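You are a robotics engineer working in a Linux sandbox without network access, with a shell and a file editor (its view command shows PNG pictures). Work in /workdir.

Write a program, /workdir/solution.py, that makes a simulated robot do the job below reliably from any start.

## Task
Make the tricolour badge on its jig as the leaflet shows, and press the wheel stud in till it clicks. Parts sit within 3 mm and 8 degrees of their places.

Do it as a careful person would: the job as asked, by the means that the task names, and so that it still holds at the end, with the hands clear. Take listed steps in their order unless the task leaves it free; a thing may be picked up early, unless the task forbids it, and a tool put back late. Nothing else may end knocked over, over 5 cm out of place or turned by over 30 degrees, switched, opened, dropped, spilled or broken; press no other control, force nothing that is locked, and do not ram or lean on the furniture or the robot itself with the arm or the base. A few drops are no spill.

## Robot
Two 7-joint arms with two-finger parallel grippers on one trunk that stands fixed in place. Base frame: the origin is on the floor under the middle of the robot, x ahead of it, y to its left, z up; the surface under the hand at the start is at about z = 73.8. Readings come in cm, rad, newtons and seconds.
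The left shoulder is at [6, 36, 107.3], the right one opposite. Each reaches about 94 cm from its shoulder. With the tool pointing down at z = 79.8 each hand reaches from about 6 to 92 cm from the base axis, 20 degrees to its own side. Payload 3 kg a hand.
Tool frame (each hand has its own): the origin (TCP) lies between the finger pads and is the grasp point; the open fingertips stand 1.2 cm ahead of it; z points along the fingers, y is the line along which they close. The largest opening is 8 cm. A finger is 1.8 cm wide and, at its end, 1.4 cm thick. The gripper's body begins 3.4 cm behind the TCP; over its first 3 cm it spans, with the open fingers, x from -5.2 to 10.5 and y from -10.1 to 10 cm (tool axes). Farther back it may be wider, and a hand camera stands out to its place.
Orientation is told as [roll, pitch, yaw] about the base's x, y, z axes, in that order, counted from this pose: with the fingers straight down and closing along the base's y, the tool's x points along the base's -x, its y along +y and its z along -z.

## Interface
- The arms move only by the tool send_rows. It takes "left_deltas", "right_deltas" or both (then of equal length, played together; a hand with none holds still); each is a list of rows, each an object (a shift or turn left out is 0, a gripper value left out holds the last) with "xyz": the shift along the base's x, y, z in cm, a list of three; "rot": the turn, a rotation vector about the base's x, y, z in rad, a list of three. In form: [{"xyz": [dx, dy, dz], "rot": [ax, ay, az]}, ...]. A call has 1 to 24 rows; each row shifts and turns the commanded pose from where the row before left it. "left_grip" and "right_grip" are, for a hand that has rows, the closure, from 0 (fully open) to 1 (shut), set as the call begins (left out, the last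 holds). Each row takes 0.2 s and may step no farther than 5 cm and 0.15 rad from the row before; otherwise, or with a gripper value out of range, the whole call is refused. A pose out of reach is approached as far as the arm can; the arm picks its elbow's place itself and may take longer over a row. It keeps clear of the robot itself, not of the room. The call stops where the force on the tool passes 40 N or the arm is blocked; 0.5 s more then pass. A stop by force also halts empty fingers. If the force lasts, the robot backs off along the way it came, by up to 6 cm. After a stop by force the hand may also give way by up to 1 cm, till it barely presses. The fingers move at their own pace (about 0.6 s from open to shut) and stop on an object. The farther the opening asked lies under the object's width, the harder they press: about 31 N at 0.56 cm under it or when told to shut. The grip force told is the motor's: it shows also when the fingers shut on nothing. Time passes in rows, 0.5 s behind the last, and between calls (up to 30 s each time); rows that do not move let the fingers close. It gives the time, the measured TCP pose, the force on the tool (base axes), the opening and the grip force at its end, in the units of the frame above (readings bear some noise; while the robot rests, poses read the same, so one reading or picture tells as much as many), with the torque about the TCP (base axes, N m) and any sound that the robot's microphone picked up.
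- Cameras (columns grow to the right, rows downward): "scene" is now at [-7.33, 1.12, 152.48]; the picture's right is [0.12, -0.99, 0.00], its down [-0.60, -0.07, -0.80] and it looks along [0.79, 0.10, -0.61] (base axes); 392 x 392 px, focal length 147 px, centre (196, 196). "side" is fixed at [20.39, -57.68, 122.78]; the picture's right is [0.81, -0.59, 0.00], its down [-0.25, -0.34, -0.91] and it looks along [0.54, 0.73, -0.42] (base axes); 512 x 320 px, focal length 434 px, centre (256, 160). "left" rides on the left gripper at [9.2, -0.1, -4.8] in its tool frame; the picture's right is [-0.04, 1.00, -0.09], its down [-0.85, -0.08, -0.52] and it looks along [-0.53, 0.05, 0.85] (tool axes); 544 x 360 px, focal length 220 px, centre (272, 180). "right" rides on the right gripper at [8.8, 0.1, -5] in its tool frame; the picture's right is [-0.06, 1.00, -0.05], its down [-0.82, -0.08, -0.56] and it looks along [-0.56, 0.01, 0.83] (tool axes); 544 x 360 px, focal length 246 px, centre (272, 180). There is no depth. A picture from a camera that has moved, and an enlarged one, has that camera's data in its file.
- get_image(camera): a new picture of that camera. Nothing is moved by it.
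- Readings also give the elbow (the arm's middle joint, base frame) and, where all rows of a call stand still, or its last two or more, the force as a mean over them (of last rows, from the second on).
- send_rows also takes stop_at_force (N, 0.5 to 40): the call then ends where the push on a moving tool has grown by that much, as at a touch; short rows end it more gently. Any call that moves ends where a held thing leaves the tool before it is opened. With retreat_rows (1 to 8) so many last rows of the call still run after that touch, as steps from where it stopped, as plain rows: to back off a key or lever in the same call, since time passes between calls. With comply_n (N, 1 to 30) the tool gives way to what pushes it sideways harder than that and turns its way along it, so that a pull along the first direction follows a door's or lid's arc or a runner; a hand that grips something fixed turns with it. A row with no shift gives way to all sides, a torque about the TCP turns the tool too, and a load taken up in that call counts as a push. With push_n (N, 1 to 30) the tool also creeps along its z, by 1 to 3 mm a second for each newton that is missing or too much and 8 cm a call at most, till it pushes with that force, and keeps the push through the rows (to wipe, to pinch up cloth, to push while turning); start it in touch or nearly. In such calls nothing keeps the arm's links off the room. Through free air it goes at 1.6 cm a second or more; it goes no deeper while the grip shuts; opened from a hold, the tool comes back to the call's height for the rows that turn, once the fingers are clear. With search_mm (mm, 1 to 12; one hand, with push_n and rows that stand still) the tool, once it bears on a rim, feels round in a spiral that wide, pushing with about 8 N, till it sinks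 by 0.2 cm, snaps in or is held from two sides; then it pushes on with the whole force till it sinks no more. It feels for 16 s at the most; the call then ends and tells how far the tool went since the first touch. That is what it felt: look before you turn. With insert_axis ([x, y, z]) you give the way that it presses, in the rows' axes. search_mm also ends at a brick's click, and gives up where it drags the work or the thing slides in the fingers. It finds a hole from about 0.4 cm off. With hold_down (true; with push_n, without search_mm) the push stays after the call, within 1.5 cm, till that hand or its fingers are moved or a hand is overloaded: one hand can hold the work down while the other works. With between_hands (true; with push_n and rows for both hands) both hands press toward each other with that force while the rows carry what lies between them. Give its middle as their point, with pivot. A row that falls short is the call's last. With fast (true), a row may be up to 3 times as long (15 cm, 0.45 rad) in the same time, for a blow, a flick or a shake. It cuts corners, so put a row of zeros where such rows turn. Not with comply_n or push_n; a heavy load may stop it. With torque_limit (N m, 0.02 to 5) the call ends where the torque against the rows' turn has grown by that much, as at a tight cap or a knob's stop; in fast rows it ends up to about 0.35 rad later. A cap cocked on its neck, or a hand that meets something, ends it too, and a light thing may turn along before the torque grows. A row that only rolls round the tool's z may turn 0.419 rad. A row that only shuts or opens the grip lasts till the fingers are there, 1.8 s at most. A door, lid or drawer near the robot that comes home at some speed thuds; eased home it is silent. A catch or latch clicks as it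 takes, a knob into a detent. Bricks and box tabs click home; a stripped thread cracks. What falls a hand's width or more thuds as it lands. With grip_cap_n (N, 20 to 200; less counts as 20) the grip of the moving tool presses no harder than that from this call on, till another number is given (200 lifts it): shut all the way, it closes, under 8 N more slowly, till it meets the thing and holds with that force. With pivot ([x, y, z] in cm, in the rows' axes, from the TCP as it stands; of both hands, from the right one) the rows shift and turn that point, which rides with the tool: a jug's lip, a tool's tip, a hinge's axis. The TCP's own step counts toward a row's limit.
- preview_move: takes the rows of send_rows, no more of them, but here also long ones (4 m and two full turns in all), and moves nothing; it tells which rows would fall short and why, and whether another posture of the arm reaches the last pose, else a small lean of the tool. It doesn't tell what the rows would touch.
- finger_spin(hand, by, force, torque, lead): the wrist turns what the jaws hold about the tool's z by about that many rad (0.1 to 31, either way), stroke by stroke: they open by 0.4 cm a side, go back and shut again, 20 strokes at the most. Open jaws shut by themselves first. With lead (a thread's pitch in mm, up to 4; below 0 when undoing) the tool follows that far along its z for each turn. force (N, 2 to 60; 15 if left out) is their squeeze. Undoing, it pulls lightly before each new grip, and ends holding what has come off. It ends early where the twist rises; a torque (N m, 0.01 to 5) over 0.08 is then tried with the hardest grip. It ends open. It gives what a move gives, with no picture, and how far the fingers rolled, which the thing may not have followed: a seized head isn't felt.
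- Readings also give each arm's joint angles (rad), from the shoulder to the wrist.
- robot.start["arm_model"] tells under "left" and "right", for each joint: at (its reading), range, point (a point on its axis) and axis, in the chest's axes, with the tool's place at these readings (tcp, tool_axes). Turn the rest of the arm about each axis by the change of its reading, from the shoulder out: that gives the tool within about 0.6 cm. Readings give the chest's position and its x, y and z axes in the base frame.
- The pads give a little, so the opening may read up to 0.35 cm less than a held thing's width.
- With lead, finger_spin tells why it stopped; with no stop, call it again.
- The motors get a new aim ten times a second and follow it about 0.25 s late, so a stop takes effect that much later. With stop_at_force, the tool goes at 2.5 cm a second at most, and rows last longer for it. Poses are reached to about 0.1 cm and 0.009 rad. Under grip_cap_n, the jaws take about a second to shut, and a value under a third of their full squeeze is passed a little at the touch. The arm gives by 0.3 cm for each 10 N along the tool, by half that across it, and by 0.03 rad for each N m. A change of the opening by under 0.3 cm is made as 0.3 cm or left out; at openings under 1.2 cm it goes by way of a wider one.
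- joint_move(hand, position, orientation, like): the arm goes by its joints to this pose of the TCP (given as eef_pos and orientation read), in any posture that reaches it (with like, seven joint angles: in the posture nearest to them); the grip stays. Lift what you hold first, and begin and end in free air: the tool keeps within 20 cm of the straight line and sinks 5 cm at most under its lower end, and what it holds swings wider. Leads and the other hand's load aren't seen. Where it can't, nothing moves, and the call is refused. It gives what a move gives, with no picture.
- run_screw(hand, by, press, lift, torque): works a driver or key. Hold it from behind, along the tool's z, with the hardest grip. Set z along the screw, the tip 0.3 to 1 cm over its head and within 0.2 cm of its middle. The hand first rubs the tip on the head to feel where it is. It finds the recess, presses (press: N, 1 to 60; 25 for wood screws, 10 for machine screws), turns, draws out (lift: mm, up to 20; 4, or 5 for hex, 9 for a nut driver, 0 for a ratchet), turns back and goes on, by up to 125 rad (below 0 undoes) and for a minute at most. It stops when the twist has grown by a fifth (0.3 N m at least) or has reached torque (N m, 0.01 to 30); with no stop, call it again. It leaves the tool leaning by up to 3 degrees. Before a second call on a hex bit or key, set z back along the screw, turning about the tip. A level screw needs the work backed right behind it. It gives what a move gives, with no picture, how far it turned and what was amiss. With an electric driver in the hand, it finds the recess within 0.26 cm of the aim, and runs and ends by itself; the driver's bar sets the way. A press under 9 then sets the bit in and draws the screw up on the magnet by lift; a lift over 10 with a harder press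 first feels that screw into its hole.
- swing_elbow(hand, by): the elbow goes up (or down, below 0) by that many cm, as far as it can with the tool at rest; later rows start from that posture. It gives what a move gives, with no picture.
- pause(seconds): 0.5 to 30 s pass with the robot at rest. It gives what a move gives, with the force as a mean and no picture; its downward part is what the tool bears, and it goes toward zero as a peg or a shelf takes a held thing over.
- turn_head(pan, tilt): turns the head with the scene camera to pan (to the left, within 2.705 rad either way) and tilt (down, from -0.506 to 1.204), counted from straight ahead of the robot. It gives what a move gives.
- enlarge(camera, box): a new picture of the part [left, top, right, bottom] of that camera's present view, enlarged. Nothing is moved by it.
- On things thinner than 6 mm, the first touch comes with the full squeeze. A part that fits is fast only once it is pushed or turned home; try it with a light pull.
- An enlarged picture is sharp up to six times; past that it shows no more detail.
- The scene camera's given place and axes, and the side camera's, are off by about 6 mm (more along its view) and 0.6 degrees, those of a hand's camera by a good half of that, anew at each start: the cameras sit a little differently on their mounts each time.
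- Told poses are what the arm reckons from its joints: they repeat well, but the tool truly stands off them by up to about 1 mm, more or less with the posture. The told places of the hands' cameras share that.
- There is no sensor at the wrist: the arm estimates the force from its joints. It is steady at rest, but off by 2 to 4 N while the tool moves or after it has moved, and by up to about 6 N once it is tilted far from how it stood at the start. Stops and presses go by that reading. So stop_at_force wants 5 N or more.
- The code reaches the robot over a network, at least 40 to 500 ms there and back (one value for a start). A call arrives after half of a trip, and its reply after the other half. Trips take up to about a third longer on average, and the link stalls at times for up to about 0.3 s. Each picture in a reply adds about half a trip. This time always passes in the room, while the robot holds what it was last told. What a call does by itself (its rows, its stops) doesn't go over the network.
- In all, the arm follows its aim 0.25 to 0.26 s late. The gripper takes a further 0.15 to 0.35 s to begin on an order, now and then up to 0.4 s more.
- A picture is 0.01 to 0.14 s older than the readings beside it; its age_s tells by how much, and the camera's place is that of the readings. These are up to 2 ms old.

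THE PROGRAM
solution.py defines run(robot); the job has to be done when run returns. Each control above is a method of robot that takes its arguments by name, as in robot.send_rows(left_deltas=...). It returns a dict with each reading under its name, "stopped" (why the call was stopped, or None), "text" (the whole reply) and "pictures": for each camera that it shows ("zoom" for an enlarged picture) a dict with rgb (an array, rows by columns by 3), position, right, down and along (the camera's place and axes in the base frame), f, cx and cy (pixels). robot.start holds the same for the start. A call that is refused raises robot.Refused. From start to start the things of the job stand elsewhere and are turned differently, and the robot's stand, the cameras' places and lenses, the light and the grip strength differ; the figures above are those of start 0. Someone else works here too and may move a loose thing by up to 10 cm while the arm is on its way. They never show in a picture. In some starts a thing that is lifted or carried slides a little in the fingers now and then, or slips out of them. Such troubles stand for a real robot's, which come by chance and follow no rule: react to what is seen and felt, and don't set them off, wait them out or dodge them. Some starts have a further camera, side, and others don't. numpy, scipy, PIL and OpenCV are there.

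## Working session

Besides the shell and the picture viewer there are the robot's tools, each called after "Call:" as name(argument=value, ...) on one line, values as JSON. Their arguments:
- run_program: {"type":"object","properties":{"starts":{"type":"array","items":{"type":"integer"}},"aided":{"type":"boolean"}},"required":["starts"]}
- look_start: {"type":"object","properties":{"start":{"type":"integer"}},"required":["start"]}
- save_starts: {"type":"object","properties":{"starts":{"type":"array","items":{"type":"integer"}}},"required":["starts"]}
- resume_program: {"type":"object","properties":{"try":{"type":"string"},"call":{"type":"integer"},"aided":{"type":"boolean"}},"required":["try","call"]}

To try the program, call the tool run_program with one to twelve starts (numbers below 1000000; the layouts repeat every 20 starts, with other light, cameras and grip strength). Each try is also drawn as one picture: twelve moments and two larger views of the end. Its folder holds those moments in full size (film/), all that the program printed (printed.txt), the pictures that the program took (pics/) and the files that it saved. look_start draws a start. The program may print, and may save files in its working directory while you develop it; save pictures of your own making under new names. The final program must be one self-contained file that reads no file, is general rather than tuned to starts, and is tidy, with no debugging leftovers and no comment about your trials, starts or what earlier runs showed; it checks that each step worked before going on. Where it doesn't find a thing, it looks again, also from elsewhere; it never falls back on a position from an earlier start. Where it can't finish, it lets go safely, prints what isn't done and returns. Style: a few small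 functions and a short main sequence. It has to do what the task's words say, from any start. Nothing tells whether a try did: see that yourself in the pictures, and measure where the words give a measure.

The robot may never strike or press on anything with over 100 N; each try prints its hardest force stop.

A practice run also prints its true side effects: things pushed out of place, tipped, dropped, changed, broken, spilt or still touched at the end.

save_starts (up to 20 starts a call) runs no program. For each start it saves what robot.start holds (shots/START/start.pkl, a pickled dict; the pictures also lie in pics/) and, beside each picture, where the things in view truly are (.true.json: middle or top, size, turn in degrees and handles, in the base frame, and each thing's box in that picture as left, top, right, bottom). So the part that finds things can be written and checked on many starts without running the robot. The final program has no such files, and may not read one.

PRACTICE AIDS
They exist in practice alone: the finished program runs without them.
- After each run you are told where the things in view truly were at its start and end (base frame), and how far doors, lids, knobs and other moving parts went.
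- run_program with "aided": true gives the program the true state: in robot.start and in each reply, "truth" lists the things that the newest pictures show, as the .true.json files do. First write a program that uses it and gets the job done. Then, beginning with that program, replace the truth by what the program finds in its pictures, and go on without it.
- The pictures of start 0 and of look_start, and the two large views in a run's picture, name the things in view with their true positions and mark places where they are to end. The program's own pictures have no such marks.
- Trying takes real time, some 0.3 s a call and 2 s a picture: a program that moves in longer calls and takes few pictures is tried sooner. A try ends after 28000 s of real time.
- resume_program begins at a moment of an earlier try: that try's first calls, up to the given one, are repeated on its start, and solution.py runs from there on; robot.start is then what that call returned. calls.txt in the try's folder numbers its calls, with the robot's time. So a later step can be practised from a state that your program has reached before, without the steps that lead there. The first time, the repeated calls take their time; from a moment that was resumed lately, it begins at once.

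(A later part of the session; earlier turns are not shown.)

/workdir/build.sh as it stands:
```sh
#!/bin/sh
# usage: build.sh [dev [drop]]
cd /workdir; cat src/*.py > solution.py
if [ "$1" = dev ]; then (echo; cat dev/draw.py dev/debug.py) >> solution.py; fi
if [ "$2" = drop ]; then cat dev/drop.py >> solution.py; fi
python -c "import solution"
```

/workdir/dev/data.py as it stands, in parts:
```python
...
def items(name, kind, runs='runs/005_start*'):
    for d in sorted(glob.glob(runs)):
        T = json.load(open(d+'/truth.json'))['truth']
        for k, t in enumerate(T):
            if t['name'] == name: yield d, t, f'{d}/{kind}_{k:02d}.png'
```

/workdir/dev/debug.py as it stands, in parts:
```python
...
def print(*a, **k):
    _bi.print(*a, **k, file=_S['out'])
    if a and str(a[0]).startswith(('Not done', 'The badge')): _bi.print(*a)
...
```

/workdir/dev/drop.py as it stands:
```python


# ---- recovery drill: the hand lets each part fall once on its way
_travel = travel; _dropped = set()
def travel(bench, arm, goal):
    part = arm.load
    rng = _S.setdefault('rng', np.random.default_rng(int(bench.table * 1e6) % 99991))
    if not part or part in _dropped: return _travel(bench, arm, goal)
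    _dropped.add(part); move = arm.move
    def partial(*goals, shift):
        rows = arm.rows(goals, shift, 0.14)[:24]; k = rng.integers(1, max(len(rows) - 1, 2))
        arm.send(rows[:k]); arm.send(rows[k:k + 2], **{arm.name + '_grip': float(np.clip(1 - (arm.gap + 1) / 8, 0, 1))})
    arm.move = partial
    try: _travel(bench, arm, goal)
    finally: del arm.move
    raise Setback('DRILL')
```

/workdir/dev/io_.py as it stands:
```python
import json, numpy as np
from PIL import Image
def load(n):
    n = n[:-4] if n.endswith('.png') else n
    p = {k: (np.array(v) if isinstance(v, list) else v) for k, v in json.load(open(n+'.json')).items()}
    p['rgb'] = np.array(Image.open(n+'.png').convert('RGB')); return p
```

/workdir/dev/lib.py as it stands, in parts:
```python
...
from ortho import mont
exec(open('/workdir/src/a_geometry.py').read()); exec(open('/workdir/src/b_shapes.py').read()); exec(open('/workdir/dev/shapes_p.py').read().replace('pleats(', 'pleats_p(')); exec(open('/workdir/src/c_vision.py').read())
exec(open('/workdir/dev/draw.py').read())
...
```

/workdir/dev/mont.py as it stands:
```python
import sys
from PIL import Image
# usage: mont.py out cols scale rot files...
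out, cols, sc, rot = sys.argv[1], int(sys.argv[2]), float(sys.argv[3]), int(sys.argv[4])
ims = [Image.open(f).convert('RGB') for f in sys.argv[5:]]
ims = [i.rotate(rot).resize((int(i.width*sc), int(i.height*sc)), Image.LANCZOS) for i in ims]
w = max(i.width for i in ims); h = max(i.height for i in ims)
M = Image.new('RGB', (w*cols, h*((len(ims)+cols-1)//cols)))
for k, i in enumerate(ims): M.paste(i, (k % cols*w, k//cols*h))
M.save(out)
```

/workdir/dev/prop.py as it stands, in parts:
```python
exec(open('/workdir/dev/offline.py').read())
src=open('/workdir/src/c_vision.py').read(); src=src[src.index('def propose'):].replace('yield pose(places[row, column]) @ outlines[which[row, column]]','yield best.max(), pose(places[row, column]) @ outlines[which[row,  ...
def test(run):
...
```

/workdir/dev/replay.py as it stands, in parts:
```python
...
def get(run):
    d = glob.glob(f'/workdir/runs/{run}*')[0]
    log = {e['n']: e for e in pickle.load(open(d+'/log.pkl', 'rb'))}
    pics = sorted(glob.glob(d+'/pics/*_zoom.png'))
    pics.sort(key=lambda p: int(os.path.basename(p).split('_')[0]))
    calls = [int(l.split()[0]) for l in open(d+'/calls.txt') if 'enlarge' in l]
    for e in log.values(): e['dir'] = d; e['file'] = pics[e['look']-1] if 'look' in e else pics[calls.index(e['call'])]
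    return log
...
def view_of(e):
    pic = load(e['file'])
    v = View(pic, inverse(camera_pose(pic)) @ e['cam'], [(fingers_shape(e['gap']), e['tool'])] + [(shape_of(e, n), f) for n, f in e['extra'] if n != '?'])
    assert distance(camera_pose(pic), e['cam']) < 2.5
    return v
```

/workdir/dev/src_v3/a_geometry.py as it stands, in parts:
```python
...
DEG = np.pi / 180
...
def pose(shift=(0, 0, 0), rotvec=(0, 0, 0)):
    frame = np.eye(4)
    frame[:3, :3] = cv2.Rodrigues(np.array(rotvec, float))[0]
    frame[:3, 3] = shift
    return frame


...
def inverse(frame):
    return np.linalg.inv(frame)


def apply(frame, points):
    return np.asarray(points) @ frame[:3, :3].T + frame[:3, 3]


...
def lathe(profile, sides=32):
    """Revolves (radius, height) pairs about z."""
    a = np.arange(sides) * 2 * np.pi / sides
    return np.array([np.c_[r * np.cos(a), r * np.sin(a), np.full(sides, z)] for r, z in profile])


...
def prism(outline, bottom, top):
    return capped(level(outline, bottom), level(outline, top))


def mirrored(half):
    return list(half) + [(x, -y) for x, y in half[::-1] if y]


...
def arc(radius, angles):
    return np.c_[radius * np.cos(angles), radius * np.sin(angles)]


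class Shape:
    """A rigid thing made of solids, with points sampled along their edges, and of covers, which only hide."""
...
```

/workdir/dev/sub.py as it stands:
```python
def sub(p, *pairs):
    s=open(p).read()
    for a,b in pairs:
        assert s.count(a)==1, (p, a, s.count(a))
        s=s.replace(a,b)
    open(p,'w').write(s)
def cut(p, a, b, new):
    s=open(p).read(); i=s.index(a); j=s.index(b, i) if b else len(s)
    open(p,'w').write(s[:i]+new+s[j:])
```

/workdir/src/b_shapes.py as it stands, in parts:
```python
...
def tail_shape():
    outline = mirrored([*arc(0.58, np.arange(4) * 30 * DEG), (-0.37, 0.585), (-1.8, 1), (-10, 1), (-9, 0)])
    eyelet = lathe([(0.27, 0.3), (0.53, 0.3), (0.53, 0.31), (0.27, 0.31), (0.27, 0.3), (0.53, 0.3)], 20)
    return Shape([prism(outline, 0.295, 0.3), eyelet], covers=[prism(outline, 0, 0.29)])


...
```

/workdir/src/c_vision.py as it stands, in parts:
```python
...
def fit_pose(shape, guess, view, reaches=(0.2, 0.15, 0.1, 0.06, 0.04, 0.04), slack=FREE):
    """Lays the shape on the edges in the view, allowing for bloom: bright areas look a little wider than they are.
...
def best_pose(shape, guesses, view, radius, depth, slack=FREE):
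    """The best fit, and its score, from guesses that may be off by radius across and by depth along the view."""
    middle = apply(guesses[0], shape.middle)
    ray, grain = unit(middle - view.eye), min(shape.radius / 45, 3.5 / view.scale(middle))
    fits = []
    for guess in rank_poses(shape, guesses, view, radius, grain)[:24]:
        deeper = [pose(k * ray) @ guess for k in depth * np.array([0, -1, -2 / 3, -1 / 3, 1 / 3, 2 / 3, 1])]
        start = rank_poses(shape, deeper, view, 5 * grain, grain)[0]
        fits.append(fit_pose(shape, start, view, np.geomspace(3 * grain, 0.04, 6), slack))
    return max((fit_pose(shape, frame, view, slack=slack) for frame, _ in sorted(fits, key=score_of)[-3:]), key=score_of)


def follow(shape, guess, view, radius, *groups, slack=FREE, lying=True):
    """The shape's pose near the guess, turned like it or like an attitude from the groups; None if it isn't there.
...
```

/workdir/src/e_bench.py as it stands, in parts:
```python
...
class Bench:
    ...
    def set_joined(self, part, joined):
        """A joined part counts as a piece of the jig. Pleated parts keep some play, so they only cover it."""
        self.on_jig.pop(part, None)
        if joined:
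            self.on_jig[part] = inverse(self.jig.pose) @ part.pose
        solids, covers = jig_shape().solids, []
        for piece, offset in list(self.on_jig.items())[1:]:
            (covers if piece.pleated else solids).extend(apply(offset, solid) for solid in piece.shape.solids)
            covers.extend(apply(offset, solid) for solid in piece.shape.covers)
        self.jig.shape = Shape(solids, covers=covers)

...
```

```bash
cd /workdir && ls runs/018_start37 | grep -v "^o[0-9]"; python dev/brief.py 018 | cut -c1-260
```

```text
calls.txt
film
film.png
log.pkl
log.txt
pics
printed.txt
relief.png
solution.py
== 018_start34
 cal0.35 cal0.38 #1:0.69 #6:0.41 #7:0.43 #8:0.44
[33] back left c3.69 #17:0.51 [49]stop i(.00,.02,.51|0,0|j.7) i(.05,-.15,.55|2,0|j.7) i(-.08,.11,.15|1,-0|j.7) S(.06,.00|0,0|j.75) OK
[72] green tail left c2.58 #36:0.6 [78]the held thing left the tool; the commanded pose i !! the fingers didn't get it jm #37:0.54 #38:0.52 #39:0.72
PLAN none green tail
[92] DRAG green tail c0 #40:0.76
[104] green tail right c0.50 #41:0.5 i(-.01,.07,.03|5,-0|j.47) S(.04,.01|0,-0|j.46) OK
[129] white tail left c0.11 #52:0.72 i(-.25,.03,.23|4,0|j.52) S(.12,.03|0,-0|j.55) OK
[155] orange tail right c0.79 #65:0.74 i(.00,.10,.17|5,-0|j.47) S(.11,.02|0,0|j.47) OK S(.04,.01|0,-0|j.43) OK S(.11,.03|1,0|j.47) OK
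[187] fan right c0.72 #84:0.63 i(.07,-.01,.02|0,0|j.41) #91:0.38 #93:0.38 S(.06,-.00|0,0|j.51) OK
[210] fan right c0.92 #95:0.61 #100:0.44 i(.03,-.00,.01|0,0|j.51) #102:0.44 S(.06,.01|0,-1|j.46) OK
PLAN none fan
[232] DRAG fan c0 #106:0.37 jm
[244] fan left c0.68 #107:0.65 i(.05,-.02,.00|0,-0|j.51) S(.07,-.01|0,-0|j.56) OK S(.10,-.02|0,0|j.54) OK S(.05,-.00|0,-2|j.52) OK
[276] large rosette right c0.31 #126NONE(large rosette 0.11) !! it isn't where it was #127:0.51 #128NONE(large rosette 0.15) #129:0.51
[289] large rosette right c0.30 #130:0.59 i(.01,.01,.14|1,-1|j.57) S(.06,-.00|0,-1|j.54) OK
[312] small rosette right c0.32 #141NONE(small rosette 0.09) !! it isn't where it was #142:0.54 #143NONE(rosette board 0.11) #144:0.57 #145:0.51
[328] small rosette right c0.31 #146:0.6 #147:0.43 #153:0.41 i(.05,-.06,.02|1,-0|j.53h.47) #156:0.41 #159:0.39 S(.10,.01|0,-0|j.54h.48) OK
[353] wheel stud right c3.67 #162NONE(wheel stud 0.27) !! it isn't where it was #163:0.54 #164:0.52 #165NONE(wheel stud 0.28) #166:0.61
[369] wheel stud right c4.61 #167:0.62 #172:0.42 #175:0.37 S(.04,.17|0,0|j.58h.34) OK [409]F [-7.1, -5.8, 18.9]['heard: snap'] PRESS True
The badge is made and its stud has clicked in. jm
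real 883 cpu 144
== 018_start37
 cal0.41 cal0.44 #1:0.66
[30] back left c0.45 #14:0.6 i(.01,.04,.15|0,-0|j.75) S(.04,-.00|0,0|j.73) OK
[53] green tail left c0.17 #25:0.73 [59]the held thing left the tool; the commanded pose i !! the fingers didn't get it #26:0.58 #27:0.52 #28:0.51
[71] green tail left c1.80 #29:0.71 i(.02,.10,.04|5,0|j.51) S(.13,.01|0,0|j.46) OK
[94] white tail left c0.02 #40:0.66 i(.66,-.04,.25|2,-0|j.5) S(.34,.42|4,0|j.41) NOTSEATED
[118] white tail right c1.34 #51:0.77 i(.01,-.00,.08|5,-0|j.47) S(.11,-.03|0,0|j.42) OK
[142] orange tail left c0.10 #62:0.62 i(.31,-.12,.45|3,-0|j.52) i(.29,-.18,.35|2,-1|j.46) i(-.23,.14,.26|5,0|j.45) S(.06,.02|0,-2|j.48) OK S(.08,.03|0,-1|j.55) OK S(.04,.03|0,-1|j.55) OK
[188] fan left c0.59 #89:0.66 i(-.01,.06,.11|0,-0|j.46) #98:0.43 S(.04,-.00|0,-1|j.5) OK
[211] fan left c0.67 #100:0.67 i(.03,-.01,.08|1,-0|j.46) S(.03,.00|0,-0|j.51) OK
[235] fan right c1.82 #111:0.67 i(.03,-.01,.10|0,-0|j.56) jm S(.09,-.02|0,-1|j.55) OK S(.12,-.02|0,0|j.52) OK S(.12,-.01|0,-2|j.51) OK
[269] large rosette left c1.25 #130:0.66 i(.03,-.03,.10|0,0|j.61) S(.04,-.01|0,0|j.64) OK
[292] small rosette left c0.81 #141:0.62 #142:0.42 #148:0.32 i(.11,-.03,-.05|1,0|j.56h.48) S(.07,.00|0,-0|j.59h.55) OK jm
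[319] wheel stud right c4.20 #157:0.78 [336]stop #164:0.44 jm #167:0.43 S(.09,.15|0,-0|j.6h.4) OK [366]F [-3.0, 6.2, 12.8]['heard: snap'] PRESS True
The badge is made and its stud has clicked in.
real 751 cpu 91
== 018_start38
 cal0.38 cal0.38 #1:0.63 #13:0.41
[34] back left c0.55 #18:0.58 #23:0.44 i(.00,-.04,.10|0,0|j.71) S(.06,-.02|0,0|j.58) OK
[57] green tail left c1.02 #29:0.58 i(.57,.18,.43|2,0|j.6) i(.08,-.03,.05|5,-0|j.6) S(.09,.03|0,-0|j.53) OK
[89] white tail right c1.20 #44:0.76 i(.28,.04,.48|2,-0|j.51) i(.15,.00,.57|1,0|j.53) i(-.12,.01,.16|5,0|j.56) S(.09,.03|1,0|j.54) OK
[132] orange tail left c0.08 #65:0.68 i(.29,-.06,.41|2,-0|j.44) i(.14,.00,.26|5,0|j.47) S(.10,.03|0,-0|j.5) OK S(.02,.01|0,0|j.46) OK S(.07,.04|0,0|j.52) OK
[172] fan right c0.25 #88:0.67 i(.01,.01,.15|0,-0|j.49) S(.07,-.01|1,0|j.51) OK jm
[197] fan left c0.75 #99:0.61 i(-.02,-.06,.09|0,0|j.44) S(.08,.00|1,-1|j.47) OK
[220] fan left c0.79 #110:0.63 i(.05,.03,.05|0,0|j.49) S(.04,-.03|1,0|j.48) OK #121:0.42 #123:0.43 S(.06,-.03|1,-0|j.5) OK S(.06,-.01|1,-1|j.52) OK
[251] large rosette left c0.32 #129:0.56 i(.00,-.00,.09|0,0|j.52) S(.07,-.02|0,0|j.46) OK
[275] small rosette right c0.34 #140:0.66 #147:0.44 i(-.14,-.05,.06|1,0|j.51h.52) S(.05,-.00|1,0|j.56h.52) OK
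[300] wheel stud right c2.97 #156:0.69 S(.05,.15|1,0|j.54h.43) OK [338]F [-5.1, 4.6, 14.4]['heard: snap'] PRESS True
The badge is made and its stud has clicked in.
real 612 cpu 75
== 018_start39
 cal0.36 cal0.37 #1:0.61
[32] back left c2.31 #16:0.57 i(-.01,.01,.13|2,1|j.72) S(.02,.00|0,1|j.74) OK
[55] green tail left c0.57 #27:0.73 i(.12,.01,.53|1,0|j.62) i(.12,-.02,.49|2,-0|j.59) i(-.12,-.05,.29|3,-0|j.62) S(.03,.05|0,0|j.52) OK pv pv pv
[96] white tail right c2.08 #46:0.66 i(.34,-.07,.48|2,-0|j.55) i(.38,-.09,.48|2,-1|j.5) i(-.10,.07,.41|3,0|j.48) i(.11,.14,.54|1,-0|j.51) i(.14,-.08,.60|1,-0|j.52) i(-.05,-.23,.56|3,-0|j.5) !! it keeps shifting #89:0.49 #90:0.72
[208] white tail right c0.33 #91:0.77 i(-.04,.01,.09|5,0|j.44) S(.07,.05|0,-1|j.45) OK jm
[233] orange tail left c0.04 #102:0.64 i(.19,-.07,.31|3,0|j.5) S(.14,.01|0,0|j.46) OK S(.10,.03|0,1|j.48) OK S(.07,.05|0,0|j.49) OK
[265] fan right c1.33 #121:0.64 i(.05,.00,.13|0,0|j.45) S(.02,.00|1,0|j.42) OK
[288] fan right c1.45 #132:0.62 i(.08,.01,.12|0,0|j.39) S(.02,.05|0,0|j.53) OK pv
[313] fan left c2.62 #143:0.66 i(-.07,-.01,.14|0,0|j.51) S(.09,.01|0,-0|j.48) OK S(.00,.02|0,0|j.48) OK S(.09,.00|0,2|j.46) OK
[344] large rosette left c1.01 #162:0.66 i(-.00,-.05,.04|0,-0|j.51) S(.07,.01|0,0|j.52) OK jm
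[369] small rosette right c1.09 #173:0.62 #174:0.36 #177:0.39 #180:0.41 i(-.10,-.10,.16|0,-0|j.54h.51) #183:0.42 S(.10,.03|0,0|j.52h.52) OK
PLAN none wheel stud
[394] wheel stud right c8.04 #189:0.63 #190:0.69
[411] wheel stud right c2.73 #191:0.7 #195NONE(wheel stud 0.3) !! it doesn't show in the fingers #196:0.48 #197:0.63
[441] wheel stud left c2.46 #198:0.7 [464]stop #208:0.43 S(.04,.17|0,-0|j.51h.49) OK [495]F [-7.2, 3.7, 19.4]['heard: snap'] PRESS True
The badge is made and its stud has clicked in.
real 1072 cpu 148
```

```bash
cd /workdir && show() { awk "/^PLAN \[$2\]/{f=1} f{print} /^SEAT/{if(f)exit}" runs/$1/log.txt | grep -v "feel error\|rows" | cut -c1-170 | head -$3; }; show 018_start38 89 22; show 018_start39 96 26; show 018_start37 94 14
```

```text
PLAN [89] white tail right cost 1.20 grip [-5.7   0.    1.23] w 2.0 c 0.00 pick [54.26 23.97 77.66 -0.   -0.    3.09] place [55.84  0.71 80.23 -0.01  0.09  0.02] real 126
  #044 move_part/pick white tail: [0.76] [48.5  24.23 76.43] tilt 0.0 yaw 176.9 d [-0.07 -0.06 -0.  ]
  #045 insert/check_hold white tail: [0.7] [61.12  0.81 81.26] tilt 4.4 yaw 1.3 d [-0.24  0.01  0.13]
  #046 check_hold/check_jig jig: [0.51] [64.62  0.92 78.14] tilt 0.5 yaw 1.5 d [-0.23 -0.   -0.06]
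     rel [-0.08 -0.02  2.88] [ 0.06  4.03 -0.09] 
  #047 line_up/check_hold white tail: [0.75] [61.22  0.81 79.53] tilt 5.5 yaw 1.3 d [-0.01 -0.01 -0.03]
  #048 check_hold/check_jig jig: [0.53] [64.63  0.94 78.14] tilt 0.5 yaw 1.6 d [ 0.01  0.02 -0.  ]
     rel [ 0.02 -0.04  1.15] [-0.02  5.17 -0.16] 
  #049 insert/check_hold white tail: [0.81] [61.49  0.9  78.87] tilt 1.5 yaw 1.3 d [0.28 0.02 0.37]
  #050 check_hold/check_jig jig: [0.51] [64.65  0.96 78.16] tilt 0.5 yaw 1.6 d [0.02 0.01 0.02]
     rel [0.28 0.04 0.48] [ 0.73  1.36 -0.16] 
  #051 line_up/check_hold white tail: [0.74] [61.02  0.86 79.57] tilt 5.2 yaw 1.9 d [-0.21  0.    0.08]
  #052 check_hold/check_jig jig: [0.52] [64.61  0.94 78.17] tilt 0.5 yaw 1.6 d [-0.04 -0.02  0.01]
     rel [-0.16  0.02  1.17] [-0.3   4.86  0.41] 
  #053 line_up/check_hold white tail: [0.73] [61.37  0.84 79.66] tilt 5.1 yaw 1.4 d [-0.03 -0.    0.01]
  #054 check_hold/check_jig jig: [0.51] [64.6   0.95 78.17] tilt 0.5 yaw 1.6 d [-0.02  0.01  0.  ]
     rel [ 0.2  -0.02  1.25] [-0.    4.79 -0.1 ] 
  #055 insert/check_hold white tail: [0.67] [61.34  0.84 78.94] tilt 0.9 yaw 1.8 d [ 0.06 -0.01  0.41]
  #056 check_hold/check_jig jig: [0.53] [64.62  0.93 78.14] tilt 0.5 yaw 1.6 d [ 0.02 -0.02 -0.03]
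     rel [0.15 0.   0.57] [0.77 0.57 0.27] 
  #057 line_up/check_hold white tail: [0.66] [61.11  0.79 79.58] tilt 5.4 yaw 1.2 d [0.01 0.03 0.05]
  #058 check_hold/check_jig jig: [0.58] [64.62  0.95 78.17] tilt 0.5 yaw 1.7 d [0.   0.02 0.03]
PLAN [96] white tail right cost 2.08 grip [-5.7   0.    1.23] w 2.0 c 0.00 pick [65.58 15.4  76.13 -0.   -0.    2.7 ] place [67.32  2.26 78.71  0.01  0.09 -0.06] real 136
  #046 move_part/pick white tail: [0.66] [60.19 18.08 74.93] tilt 0.4 yaw 154.3 d [-0.25  0.25  0.02]
  #047 insert/check_hold white tail: [0.79] [72.54  2.07 79.7 ] tilt 5.0 yaw -3.9 d [-0.46  0.04  0.24]
  #048 check_hold/check_jig jig: [0.5] [76.28  1.99 76.72] tilt 0.5 yaw -3.2 d [-0.02  0.19  0.07]
     rel [-0.28 -0.04  2.8 ] [-0.48  5.46 -0.02] 
  #049 line_up/check_hold white tail: [0.78] [72.87  2.06 78.14] tilt 4.4 yaw -4.2 d [ 0.07  0.   -0.  ]
  #050 check_hold/check_jig jig: [0.54] [76.3   1.92 76.72] tilt 0.4 yaw -3.6 d [ 0.01 -0.08  0.  ]
     rel [0.02 0.02 1.22] [0.29 4.86 0.06] 
  #051 insert/check_hold white tail: [0.79] [73.17  2.01 77.4 ] tilt 1.3 yaw -4.1 d [ 0.31 -0.02  0.33]
  #052 check_hold/check_jig jig: [0.55] [76.28  1.99 76.73] tilt 0.5 yaw -3.2 d [-0.02  0.07  0.01]
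     rel [ 0.34 -0.07  0.48] [ 1.13  1.08 -0.28] 
  #053 line_up/check_hold white tail: [0.74] [72.76  2.13 78.32] tilt 3.7 yaw -3.7 d [-0.22  0.03  0.17]
  #054 check_hold/check_jig jig: [0.56] [76.31  1.99 76.73] tilt 0.5 yaw -3.2 d [ 0.03 -0.    0.  ]
     rel [-0.1   0.03  1.41] [-0.08  4.29  0.18] 
  #055 insert/check_hold white tail: [0.75] [73.24  2.02 77.38] tilt 2.0 yaw -4.3 d [ 0.23 -0.09  0.23]
  #056 check_hold/check_jig jig: [0.5] [76.3   2.02 76.71] tilt 0.5 yaw -3.1 d [-0.01  0.04 -0.02]
     rel [ 0.38 -0.09  0.48] [ 1.85  1.35 -0.62] 
  #057 line_up/check_hold white tail: [0.77] [72.59  2.2  78.34] tilt 3.9 yaw -3.3 d [-0.17 -0.01  0.21]
  #058 check_hold/check_jig jig: [0.49] [76.31  2.01 76.75] tilt 0.5 yaw -3.1 d [ 0.01 -0.01  0.04]
     rel [-0.28  0.07  1.4 ] [0.15 4.37 0.48] 
  #059 insert/check_hold white tail: [0.76] [72.76  2.19 77.34] tilt 2.5 yaw -3.3 d [0.   0.08 0.12]
  #060 check_hold/check_jig jig: [0.48] [76.3   2.02 76.73] tilt 0.5 yaw -3.1 d [-0.02  0.01 -0.02]
     rel [-0.1   0.07  0.41] [-0.6   2.88  0.45] 
  #061 line_up/check_hold white tail: [0.75] [72.86  2.26 78.07] tilt 4.4 yaw -3.7 d [ 0.01 -0.01 -0.01]
  #062 check_hold/check_jig jig: [0.52] [76.31  2.   76.73] tilt 0.5 yaw -3.1 d [ 0.01 -0.02  0.  ]
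     rel [-0.01  0.17  1.14] [-0.03  4.88 -0.01] 
PLAN [94] white tail left cost 0.02 grip [-5.7   0.    1.23] w 2.0 c 0.00 pick [59.74 26.05 77.69  0.    0.   -0.08] place [64.8   7.05 80.28  0.01  0.09 -0.15] real 133
  #040 move_part/pick white tail: [0.66] [65.35 25.6  76.49] tilt 0.0 yaw -4.2 d [-0.08 -0.02  0.05]
  #041 insert/check_hold white tail: [0.79] [70.04  6.18 81.21] tilt 5.1 yaw -8.4 d [-0.34  0.03  0.14]
  #042 check_hold/check_jig jig: [0.52] [73.72  5.75 78.21] tilt 0.2 yaw -8.1 d [ 0.01 -0.01 -0.01]
     rel [-0.27 -0.08  2.77] [ 1.6   4.63 -0.18] 
  #043 line_up/check_hold white tail: [0.8] [70.35  6.36 79.65] tilt 5.3 yaw -8.0 d [ 0.05 -0.02  0.01]
  #044 check_hold/check_jig jig: [0.55] [73.74  5.77 78.21] tilt 0.2 yaw -8.1 d [0.02 0.02 0.  ]
     rel [-0.01  0.11  1.21] [0.28 5.11 0.25] 
  #045 insert/check_hold white tail: [0.64] [70.97  6.12 78.68] tilt 2.5 yaw -8.4 d [ 0.67 -0.14  0.12]
  #046 check_hold/check_jig jig: [0.5] [73.73  5.78 78.2 ] tilt 0.1 yaw -8.0 d [-0.01  0.01 -0.01]
     rel [ 0.66 -0.04  0.25] [ 0.17  2.4  -0.27] 
  #047 on_seat/sighting white tail: [0.77] [70.57  6.19 78.97] tilt 3.8 yaw -8.6 d [ 0.24 -0.06  0.54]
  #048 sighting/check_jig jig: [0.48 0.48] [73.74  5.82 78.2 ] tilt 0.6 yaw -8.6 d [ 0.    0.04 -0.  ]
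     rel [ 0.25 -0.1   0.55] [-0.22 -3.8   0.11] 
```

```bash
cd /workdir && cat dev/replay.py dev/draw.py | head -70; python dev/mont.py /tmp/m.png 2 1 0 runs/018_start39/o046.jpg runs/018_start39/o049.jpg runs/018_start39/o051.jpg runs/018_start37/o043.jpg
```

```text
import os; os.environ['OPENBLAS_NUM_THREADS']='1'
import sys, pickle, glob
sys.path.insert(0, '/workdir/dev')
from io_ import load
from ortho import mont
for _f in sorted(glob.glob('/workdir/src/*.py')): exec(open(_f).read())
exec(open('/workdir/dev/draw.py').read())
np.set_printoptions(suppress=True, linewidth=200, precision=2)
JIG = Thing("jig", jig_shape(), "walnut", headings(3)); PARTS = {p.name: p for p in badge_parts(JIG)}
def get(run):
    d = glob.glob(f'/workdir/runs/{run}*')[0]
    log = {e['n']: e for e in pickle.load(open(d+'/log.pkl', 'rb'))}
    pics = sorted(glob.glob(d+'/pics/*_zoom.png'))
    pics.sort(key=lambda p: int(os.path.basename(p).split('_')[0]))
    calls = [int(l.split()[0]) for l in open(d+'/calls.txt') if 'enlarge' in l]
    for e in log.values(): e['dir'] = d; e['file'] = pics[e['look']-1] if 'look' in e else pics[calls.index(e['call'])]
    return log
def shape_of(e, name=None):
    name = name or e['name']
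    if name == 'jig':
        J = e['on_jig'][1:]
        return Shape(jig_shape().solids + [apply(o, s) for n, o in J for s in PARTS[n].shape.solids[PARTS[n].pleated:]], covers=[apply(o, PARTS[n].shape.solids[0]) for n, o in J if PARTS[n].pleated])
    return {'tail board': tail_board_shape, 'rosette board': rosette_board_shape}[name]() if 'board' in name else PARTS[name].shape
def view_of(e):
    pic = load(e['file'])
    v = View(pic, inverse(camera_pose(pic)) @ e['cam'], [(fingers_shape(e['gap']), e['tool'])] + [(shape_of(e, n), f) for n, f in e['extra'] if n != '?'])
    assert distance(camera_pose(pic), e['cam']) < 2.5
    return v
def overlay(view, items, s=2, crop=True, size=None, gamma=.75):
    im = cv2.resize((255*(view.rgb/255)**gamma).astype('u1'), None, fx=s, fy=s, interpolation=cv2.INTER_CUBIC); U = []
    for k, (sh, T) in enumerate(items):
        idx = visible_edges(sh, T, view)
        u = (view.project(apply(T, sh.points[idx]) + getattr(view, 'off', 0))+.5)*s-.5; U.append(u)
        for p in u: cv2.circle(im, tuple((p*16).round().astype(int).tolist()), 14, [(255, 0, 255), (0, 255, 255), (255, 255, 0)][k % 3], -1, cv2.LINE_AA, 4)
    U = np.concatenate(U) if U else []
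    if crop and len(U):
        a = np.maximum(U.min(0)-25, 0).astype(int); b = (U.max(0)+25).astype(int); im = im[a[1]:b[1], a[0]:b[0]]
    if size:
        k = min(size[0]/im.shape[1], size[1]/im.shape[0]); im = cv2.resize(im, None, fx=k, fy=k, interpolation=cv2.INTER_AREA if k < 1 else cv2.INTER_CUBIC)
    return np.ascontiguousarray(im[::-1, ::-1])
```

View /tmp/m.png

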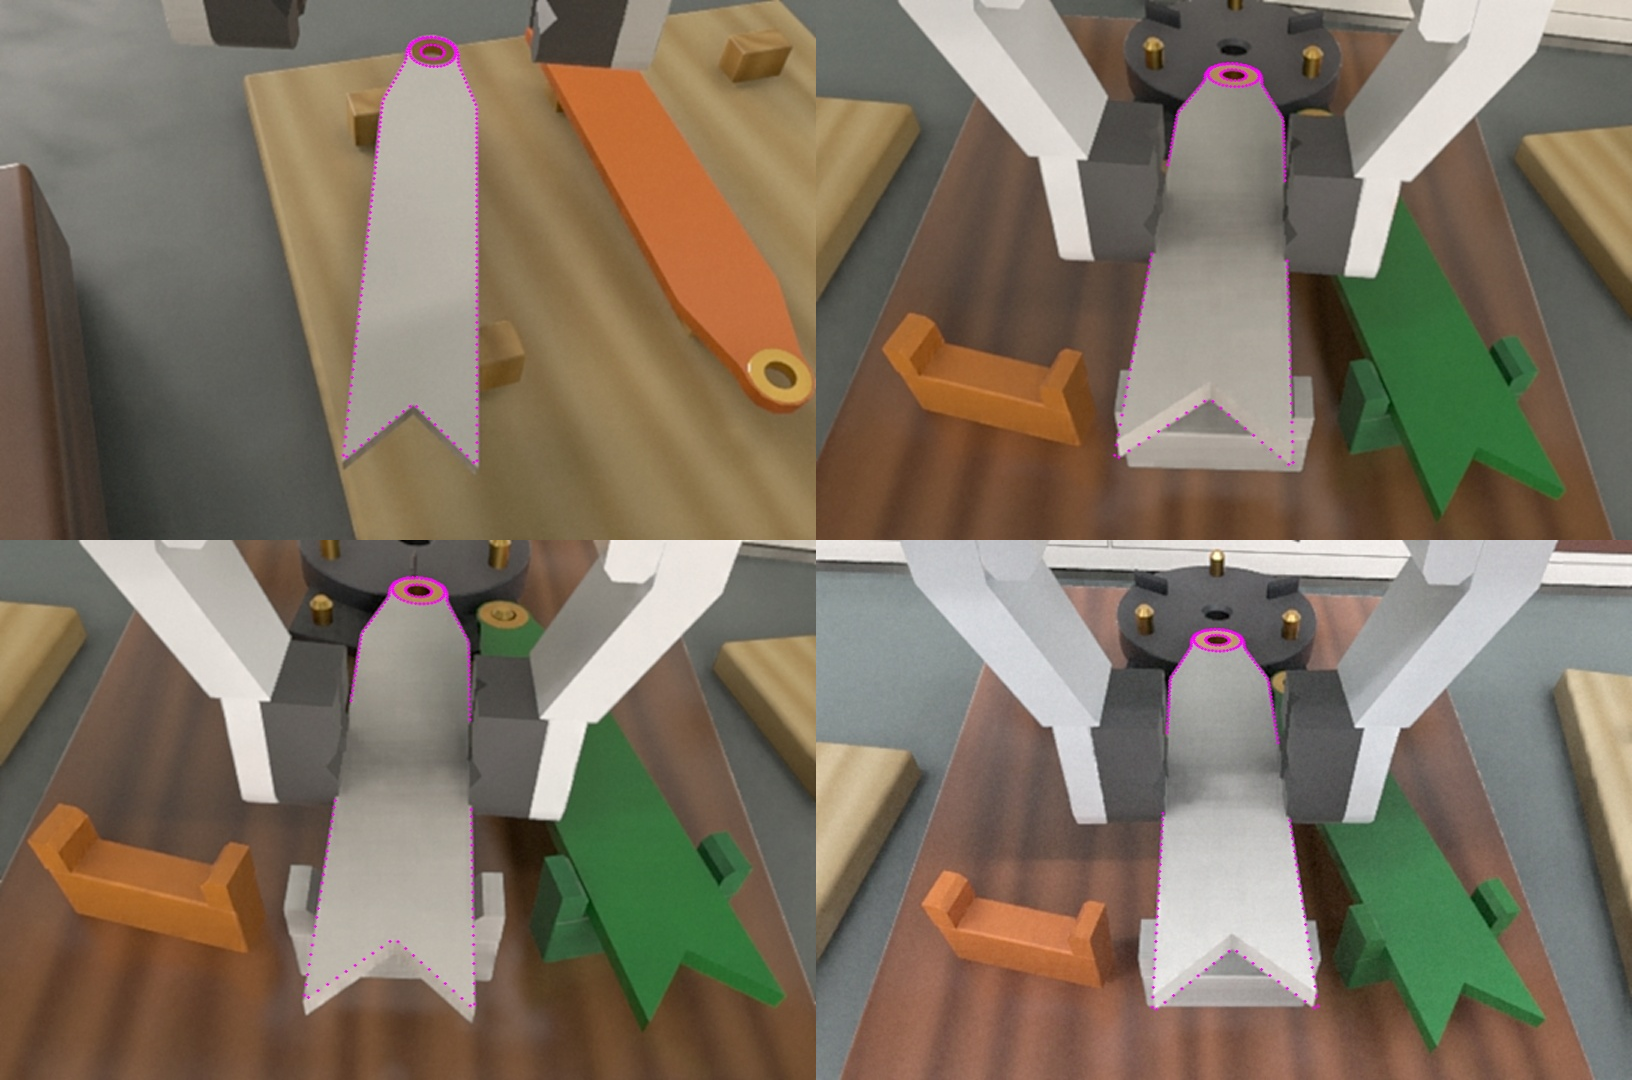

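```bash
cd /workdir && sed -i 's/for p in badge_parts(JIG)}/for l in badge_layers(JIG) for p in l}/' dev/replay.py && cat > dev/tail2.py <<'EOF'
exec(open('/workdir/dev/replay.py').read())
outline = mirrored([*arc(0.58, np.arange(4) * 30 * DEG), (-0.37, 0.585), (-1.8, 1), (-10, 1), (-9, 0)])
eyelet = lathe([(0.27, 0.3), (0.53, 0.3), (0.53, 0.31), (0.27, 0.31), (0.27, 0.3), (0.53, 0.3)], 20)
V = dict(top=tail_shape(), full=Shape([prism(outline, 0, 0.3), eyelet]), full1=Shape([prism(outline, 0, 0.3), eyelet], 0.08))
runs = sys.argv[1:]
res = {k: [] for k in V}
for run in runs:
    L = get(run)
    for n, e in L.items():
        if 'tail' in e['name'] and 'board' not in e['name'] and e['who'][-1] == 'pick' and L[n+1]['who'] == ['insert', 'check_hold'] and L[n+3]['who'] == ['line_up', 'check_hold']:
            line = f"{run} {n} {e['name'][:5]:6}"
            for k, sh in V.items():
                T0 = follow(sh, e['guess'], view_of(e), 1.0)
                held = inverse(L[n+1]['tool']) @ L[n+1]['guess'] @ inverse(e['T']) @ T0
                out = []
                for m in (n+1, n+3):
                    g = L[m]['tool'] @ held; T, s = best_pose(sh, [g], view_of(L[m]), 1.0, 1.0)
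                    out += list((inverse(g) @ T)[[0, 2], 3])
                res[k].append(out); line += f' | {k} {np.array(out)}'
            print(line, flush=True)
for k in V: print(k, np.median(res[k], 0), np.std(res[k], 0))
EOF
(python dev/tail2.py 018_start34 018_start37 018_start38 018_start39 > /tmp/a.txt &  python dev/tail2.py 017_start28 017_start31 017_start33 017_start36 > /tmp/b.txt; wait); cat /tmp/a.txt /tmp/b.txt
```

```text
018_start34 41 green  | top [-0.03 -0.01 -0.03  0.04] | full [-0.    0.07 -0.01  0.09] | full1 [-0.    0.08 -0.01  0.1 ]
018_start34 52 white  | top [-0.34  0.16 -0.34  0.09] | full [-0.06  0.04 -0.06 -0.02] | full1 [-0.06  0.04 -0.06 -0.02]
018_start34 65 orang  | top [-0.24  0.09  0.   -0.08] | full [ 0.02 -0.02 -0.   -0.09] | full1 [ 0.02 -0.01 -0.   -0.08]
018_start37 29 green  | top [-0.21 -0.01  0.09 -0.11] | full [-0.05 -0.03 -0.01 -0.02] | full1 [-0.04 -0.03 -0.01 -0.02]
018_start37 40 white  | top [-0.36  0.11 -0.31  0.12] | full [-0.09 -0.   -0.04  0.01] | full1 [-0.09 -0.   -0.04  0.01]
018_start37 51 white  | top [ 0.1  -0.03 -0.12  0.07] | full [ 0.1  -0.03 -0.14  0.06] | full1 [ 0.1  -0.05 -0.12  0.08]
018_start37 62 orang  | top [-0.08 -0.    0.14 -0.1 ] | full [-0.02  0.02 -0.06  0.03] | full1 [-0.01  0.02 -0.06  0.03]
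018_start38 29 green  | top [-0.28 -0.02 -0.29 -0.02] | full [-0.03 -0.02 -0.03 -0.02] | full1 [-0.03 -0.02 -0.03 -0.02]
018_start38 44 white  | top [-0.25  0.11 -0.01 -0.02] | full [-0.33  0.31 -0.35  0.28] | full1 [-0.    0.01 -0.01 -0.02]
018_start38 65 orang  | top [-0.24  0.15 -0.27  0.12] | full [0.04 0.04 0.01 0.01] | full1 [0.04 0.04 0.01 0.01]
018_start39 27 green  | top [-0.15 -0.03 -0.12 -0.03] | full [-0.02 -0.04  0.01 -0.04] | full1 [-0.02 -0.04  0.01 -0.04]
018_start39 46 white  | top [-0.49  0.19 -0.42  0.19] | full [-0.4   0.23 -0.35  0.23] | full1 [-0.4   0.22 -0.35  0.23]
018_start39 91 white  | top [0.05 0.09 0.04 0.04] | full [0.04 0.08 0.04 0.04] | full1 [0.05 0.08 0.04 0.04]
018_start39 102 orang  | top [-0.28  0.21 -0.22  0.28] | full [0.02 0.07 0.09 0.13] | full1 [0.02 0.07 0.09 0.13]
top [-0.24  0.09 -0.12  0.04] [0.16 0.08 0.17 0.11]
full [-0.02  0.03 -0.02  0.02] [0.14 0.1  0.13 0.1 ]
full1 [-0.01  0.02 -0.01  0.01] [0.11 0.07 0.1  0.08]
017_start28 29 green  | top [-0.11  0.02 -0.13 -0.03] | full [-0.02  0.02 -0.04 -0.02] | full1 [-0.02  0.02 -0.03 -0.03]
017_start28 38 white  | top [-0.33  0.1   0.    0.02] | full [-0.04 -0.02  0.    0.02] | full1 [-0.04 -0.02 -0.    0.02]
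017_start28 47 orang  | top [-0.32  0.1   0.   -0.01] | full [-0.06 -0.01  0.   -0.01] | full1 [-0.05 -0.01  0.01 -0.01]
017_start31 27 green  | top [-0.16 -0.01  0.15 -0.12] | full [-0.07 -0.01 -0.05 -0.01] | full1 [-0.07 -0.01 -0.04 -0.01]
017_start31 36 white  | top [-0.32  0.12 -0.28  0.04] | full [-0.04  0.    0.01 -0.08] | full1 [-0.04  0.01  0.01 -0.07]
017_start31 48 orang  | top [-0.34  0.05 -0.01 -0.03] | full [-0.07 -0.06 -0.01 -0.03] | full1 [-0.06 -0.06 -0.01 -0.03]
017_start33 23 green  | top [-0.15 -0.05  0.15 -0.18] | full [-0.38  0.1  -0.07 -0.03] | full1 [-0.09 -0.02 -0.06 -0.03]
017_start33 32 white  | top [ 0.03  0.02 -0.01  0.01] | full [ 0.03  0.01 -0.01  0.01] | full1 [ 0.03  0.01 -0.01  0.01]
017_start33 43 orang  | top [-0.35  0.22 -0.08  0.08] | full [-0.08  0.1  -0.08  0.08] | full1 [-0.05  0.06 -0.05  0.04]
017_start36 25 green  | top [-0.16 -0.3  -0.1  -0.3 ] | full [-0.31 -0.19 -0.25 -0.2 ] | full1 [-0.3  -0.2  -0.23 -0.21]
017_start36 36 white  | top [-0.4   0.16 -0.38  0.16] | full [-0.07  0.02 -0.08  0.03] | full1 [-0.07  0.02 -0.08  0.03]
017_start36 45 orang  | top [-0.36  0.06 -0.03 -0.04] | full [-0.06 -0.06 -0.03 -0.04] | full1 [-0.06 -0.06 -0.03 -0.04]
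top [-0.32  0.06 -0.02 -0.02] [0.13 0.12 0.15 0.12]
full [-0.06 -0.   -0.03 -0.02] [0.11 0.07 0.07 0.06]
full1 [-0.06 -0.01 -0.03 -0.02] [0.08 0.06 0.06 0.06]
```

```bash
cd /workdir && cat > /tmp/e.py <<'EOF'
exec(open('dev/sub.py').read())
sub('src/b_shapes.py', ('return Shape([prism(outline, 0.295, 0.3), eyelet], covers=[prism(outline, 0, 0.29)])', 'return Shape([prism(outline, 0, 0.3), eyelet], 0.1)'))
sub('src/e_bench.py', ('''            covers.extend(apply(offset, solid) for solid in piece.shape.covers)
''', ''))
sub('dev/tail2.py', ("V = dict(top=tail_shape(), full=Shape([prism(outline, 0, 0.3), eyelet]), full1=Shape([prism(outline, 0, 0.3), eyelet], 0.08))", "V = dict(best=tail_shape(), stay=tail_shape())"),
("T, s = best_pose(sh, [g], view_of(L[m]), 1.0, 1.0)", "T, s = best_pose(sh, [g], view_of(L[m]), 1.0, 1.0) if k == 'best' else fit_pose(sh, g, view_of(L[m]))"),
("[[0, 2], 3])", "[[0, 2], 3]) + [s]"))
EOF
python /tmp/e.py
(python dev/tail2.py 018_start34 018_start37 018_start38 018_start39 > /tmp/a.txt &  python dev/tail2.py 017_start28 017_start31 017_start33 017_start36 017_start34 017_start35 > /tmp/b.txt; wait); cat /tmp/a.txt /tmp/b.txt
```

```text
018_start34 41 green  | best [-0.    0.07  0.6  -0.01  0.09  0.65] | stay [-0.    0.07  0.6  -0.01  0.09  0.65]
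018_start34 52 white  | best [-0.05  0.04  0.79 -0.05 -0.03  0.8 ] | stay [-0.05  0.04  0.79 -0.05 -0.03  0.8 ]
018_start34 65 orang  | best [ 0.02 -0.02  0.78 -0.   -0.09  0.74] | stay [ 0.02 -0.02  0.78 -0.   -0.09  0.74]
018_start37 29 green  | best [-0.04 -0.03  0.71 -0.01 -0.02  0.73] | stay [-0.04 -0.03  0.7  -0.01 -0.02  0.73]
018_start37 40 white  | best [-0.08 -0.01  0.85 -0.03  0.01  0.85] | stay [-0.08 -0.01  0.85 -0.03  0.01  0.85]
018_start37 51 white  | best [-0.09  0.04  0.74 -0.13  0.07  0.74] | stay [-0.09  0.04  0.74  0.11  0.08  0.53]
018_start37 62 orang  | best [-0.02  0.02  0.82 -0.07  0.03  0.8 ] | stay [-0.02  0.02  0.82 -0.06  0.03  0.8 ]
018_start38 29 green  | best [-0.03 -0.02  0.63 -0.03 -0.02  0.72] | stay [-0.03 -0.02  0.63 -0.03 -0.02  0.72]
018_start38 44 white  | best [-0.34  0.32  0.77 -0.35  0.29  0.79] | stay [-0.33  0.32  0.77 -0.35  0.29  0.79]
018_start38 65 orang  | best [0.04 0.04 0.72 0.01 0.01 0.69] | stay [0.04 0.04 0.72 0.01 0.01 0.69]
018_start39 27 green  | best [-0.02 -0.05  0.74  0.02 -0.04  0.69] | stay [-0.02 -0.05  0.74  0.02 -0.04  0.69]
018_start39 46 white  | best [-0.4   0.22  0.84 -0.35  0.23  0.78] | stay [-0.4   0.22  0.84 -0.35  0.23  0.78]
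018_start39 91 white  | best [0.05 0.08 0.67 0.05 0.04 0.66] | stay [0.05 0.08 0.68 0.05 0.04 0.66]
018_start39 102 orang  | best [0.02 0.07 0.77 0.09 0.13 0.71] | stay [ 0.02  0.07  0.77 -0.22  0.28  0.45]
best [-0.03  0.04  0.75 -0.02  0.02  0.73] [0.13 0.1  0.07 0.13 0.1  0.06]
stay [-0.03  0.04  0.75 -0.02  0.02  0.72] [0.13 0.1  0.07 0.13 0.12 0.11]
017_start28 29 green  | best [-0.02  0.02  0.72 -0.04 -0.03  0.69] | stay [-0.02  0.02  0.72 -0.04 -0.03  0.69]
017_start28 38 white  | best [-0.04 -0.02  0.8  -0.    0.02  0.82] | stay [-0.04 -0.02  0.8  -0.    0.02  0.82]
017_start28 47 orang  | best [-0.06 -0.01  0.77  0.   -0.    0.79] | stay [-0.06 -0.01  0.77  0.   -0.    0.79]
017_start31 27 green  | best [-0.07 -0.01  0.74 -0.04 -0.01  0.72] | stay [-0.07 -0.01  0.74 -0.04 -0.01  0.72]
017_start31 36 white  | best [-0.03  0.    0.79  0.01 -0.08  0.79] | stay [-0.03  0.    0.79  0.01 -0.08  0.79]
017_start31 48 orang  | best [-0.07 -0.06  0.81 -0.01 -0.03  0.76] | stay [-0.07 -0.06  0.81 -0.01 -0.03  0.76]
017_start33 23 green  | best [-0.38  0.1   0.58 -0.06 -0.03  0.69] | stay [-0.1  -0.02  0.68 -0.06 -0.03  0.69]
017_start33 32 white  | best [ 0.03  0.01  0.82 -0.01  0.01  0.79] | stay [ 0.03  0.01  0.82 -0.01  0.01  0.79]
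017_start33 43 orang  | best [-0.07  0.1   0.79 -0.08  0.08  0.8 ] | stay [-0.07  0.09  0.79 -0.08  0.08  0.8 ]
017_start36 25 green  | best [-0.31 -0.19  0.49 -0.23 -0.21  0.47] | stay [-0.07 -0.3   0.65 -0.01 -0.3   0.66]
017_start36 36 white  | best [-0.06  0.02  0.73 -0.08  0.03  0.7 ] | stay [-0.06  0.02  0.73 -0.07  0.03  0.7 ]
017_start36 45 orang  | best [-0.05 -0.07  0.74 -0.02 -0.04  0.7 ] | stay [-0.05 -0.07  0.74 -0.02 -0.04  0.7 ]
017_start34 23 green  | best [-0.05  0.03  0.73 -0.02  0.01  0.71] | stay [-0.05  0.03  0.73 -0.02  0.01  0.71]
017_start34 32 white  | best [ 0.02 -0.03  0.81  0.   -0.07  0.81] | stay [ 0.02 -0.02  0.81  0.   -0.07  0.81]
017_start34 41 white  | best [ 0.16 -0.08  0.84  0.16 -0.1   0.85] | stay [ 0.15 -0.08  0.84  0.16 -0.1   0.85]
017_start34 51 white  | best [-0.01  0.05  0.73 -0.02  0.09  0.74] | stay [-0.01  0.05  0.73 -0.02  0.06  0.74]
017_start34 60 white  | best [ 0.29 -0.05  0.84  0.17 -0.18  0.84] | stay [ 0.28 -0.05  0.84  0.16 -0.18  0.84]
017_start34 80 white  | best [ 0.09 -0.1   0.85  0.13 -0.11  0.83] | stay [ 0.08 -0.1   0.85  0.12 -0.11  0.83]
017_start34 94 white  | best [ 0.1  -0.05  0.84  0.14 -0.07  0.84] | stay [ 0.09 -0.05  0.84  0.13 -0.06  0.84]
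017_start34 119 orang  | best [ 0.01  0.05  0.74  0.   -0.02  0.76] | stay [ 0.01  0.05  0.74  0.   -0.02  0.76]
017_start35 38 green  | best [-0.07 -0.03  0.7  -0.02 -0.11  0.72] | stay [-0.07 -0.03  0.7  -0.02 -0.11  0.72]
017_start35 55 white  | best [-0.09  0.09  0.81 -0.08  0.03  0.81] | stay [-0.08  0.09  0.81 -0.08  0.03  0.81]
017_start35 70 orang  | best [-0.08 -0.07  0.78 -0.04 -0.06  0.77] | stay [-0.08 -0.07  0.78 -0.04 -0.07  0.77]
best [-0.05 -0.01  0.78 -0.02 -0.03  0.77] [0.13 0.07 0.08 0.09 0.07 0.08]
stay [-0.05 -0.02  0.78 -0.01 -0.03  0.77] [0.09 0.08 0.05 0.07 0.08 0.06]
```

```bash
cd /workdir && cat > /tmp/e.py <<'EOF'
exec(open('dev/sub.py').read())
sub('src/c_vision.py', ('''    return max((fit_pose(shape, frame, view, slack=slack) for frame, _ in sorted(fits, key=score_of)[-3:]), key=score_of)
''', '''    starts = [frame for frame, _ in sorted(fits, key=score_of)[-3:]]
    starts += [pose(0.3 * ray) @ starts[-1], pose(-0.3 * ray) @ starts[-1], guesses[0]]
    return max((fit_pose(shape, start, view, slack=slack) for start in starts), key=score_of)
'''))
sub('dev/tail2.py', ("V = dict(best=tail_shape(), stay=tail_shape())", "V = dict(best=tail_shape())"))
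EOF
python /tmp/e.py
(python dev/tail2.py 018_start34 018_start37 018_start38 018_start39 > /tmp/a.txt &  python dev/tail2.py 017_start33 017_start36 017_start34 > /tmp/b.txt; wait); cat /tmp/a.txt /tmp/b.txt
```

```text
018_start34 41 green  | best [ 0.    0.08  0.61 -0.01  0.1   0.65]
018_start34 52 white  | best [-0.04  0.03  0.79 -0.04 -0.04  0.8 ]
018_start34 65 orang  | best [ 0.02 -0.02  0.78 -0.   -0.09  0.74]
018_start37 29 green  | best [-0.05 -0.03  0.71 -0.01 -0.02  0.73]
018_start37 40 white  | best [-0.09 -0.01  0.85 -0.04  0.01  0.85]
018_start37 51 white  | best [-0.08  0.05  0.75 -0.13  0.07  0.74]
018_start37 62 orang  | best [-0.01  0.02  0.82 -0.07  0.03  0.8 ]
018_start38 29 green  | best [-0.03 -0.02  0.64 -0.03 -0.02  0.72]
018_start38 44 white  | best [-0.    0.01  0.77 -0.01 -0.02  0.79]
018_start38 65 orang  | best [0.05 0.03 0.72 0.01 0.01 0.69]
018_start39 27 green  | best [-0.02 -0.05  0.74  0.01 -0.04  0.7 ]
018_start39 46 white  | best [-0.09 -0.04  0.84 -0.05 -0.03  0.78]
018_start39 91 white  | best [0.05 0.09 0.68 0.05 0.06 0.66]
018_start39 102 orang  | best [0.03 0.07 0.77 0.08 0.14 0.71]
best [-0.02  0.02  0.76 -0.01 -0.01  0.73] [0.05 0.04 0.07 0.05 0.06 0.06]
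017_start33 23 green  | best [-0.1  -0.02  0.68 -0.06 -0.03  0.69]
017_start33 32 white  | best [ 0.03  0.01  0.82 -0.01  0.01  0.79]
017_start33 43 orang  | best [-0.07  0.1   0.79 -0.08  0.08  0.8 ]
017_start36 25 green  | best [-0.07 -0.3   0.66 -0.01 -0.3   0.66]
017_start36 36 white  | best [-0.07  0.02  0.73 -0.08  0.03  0.7 ]
017_start36 45 orang  | best [-0.05 -0.07  0.75 -0.02 -0.05  0.7 ]
017_start34 23 green  | best [-0.05  0.03  0.73 -0.02  0.    0.71]
017_start34 32 white  | best [ 0.02 -0.03  0.81  0.   -0.07  0.81]
017_start34 41 white  | best [ 0.17 -0.08  0.84  0.16 -0.1   0.85]
017_start34 51 white  | best [-0.01  0.06  0.74 -0.02  0.08  0.74]
017_start34 60 white  | best [ 0.3  -0.06  0.84  0.18 -0.18  0.84]
017_start34 80 white  | best [ 0.08 -0.1   0.85  0.12 -0.11  0.83]
017_start34 94 white  | best [ 0.1  -0.05  0.84  0.13 -0.06  0.84]
017_start34 119 orang  | best [ 0.    0.05  0.75  0.   -0.02  0.76]
best [-0.   -0.02  0.77 -0.01 -0.04  0.77] [0.11 0.09 0.06 0.09 0.1  0.06]
```

```bash
cd /workdir && ./build.sh dev drop
```

```text
(no output)
```

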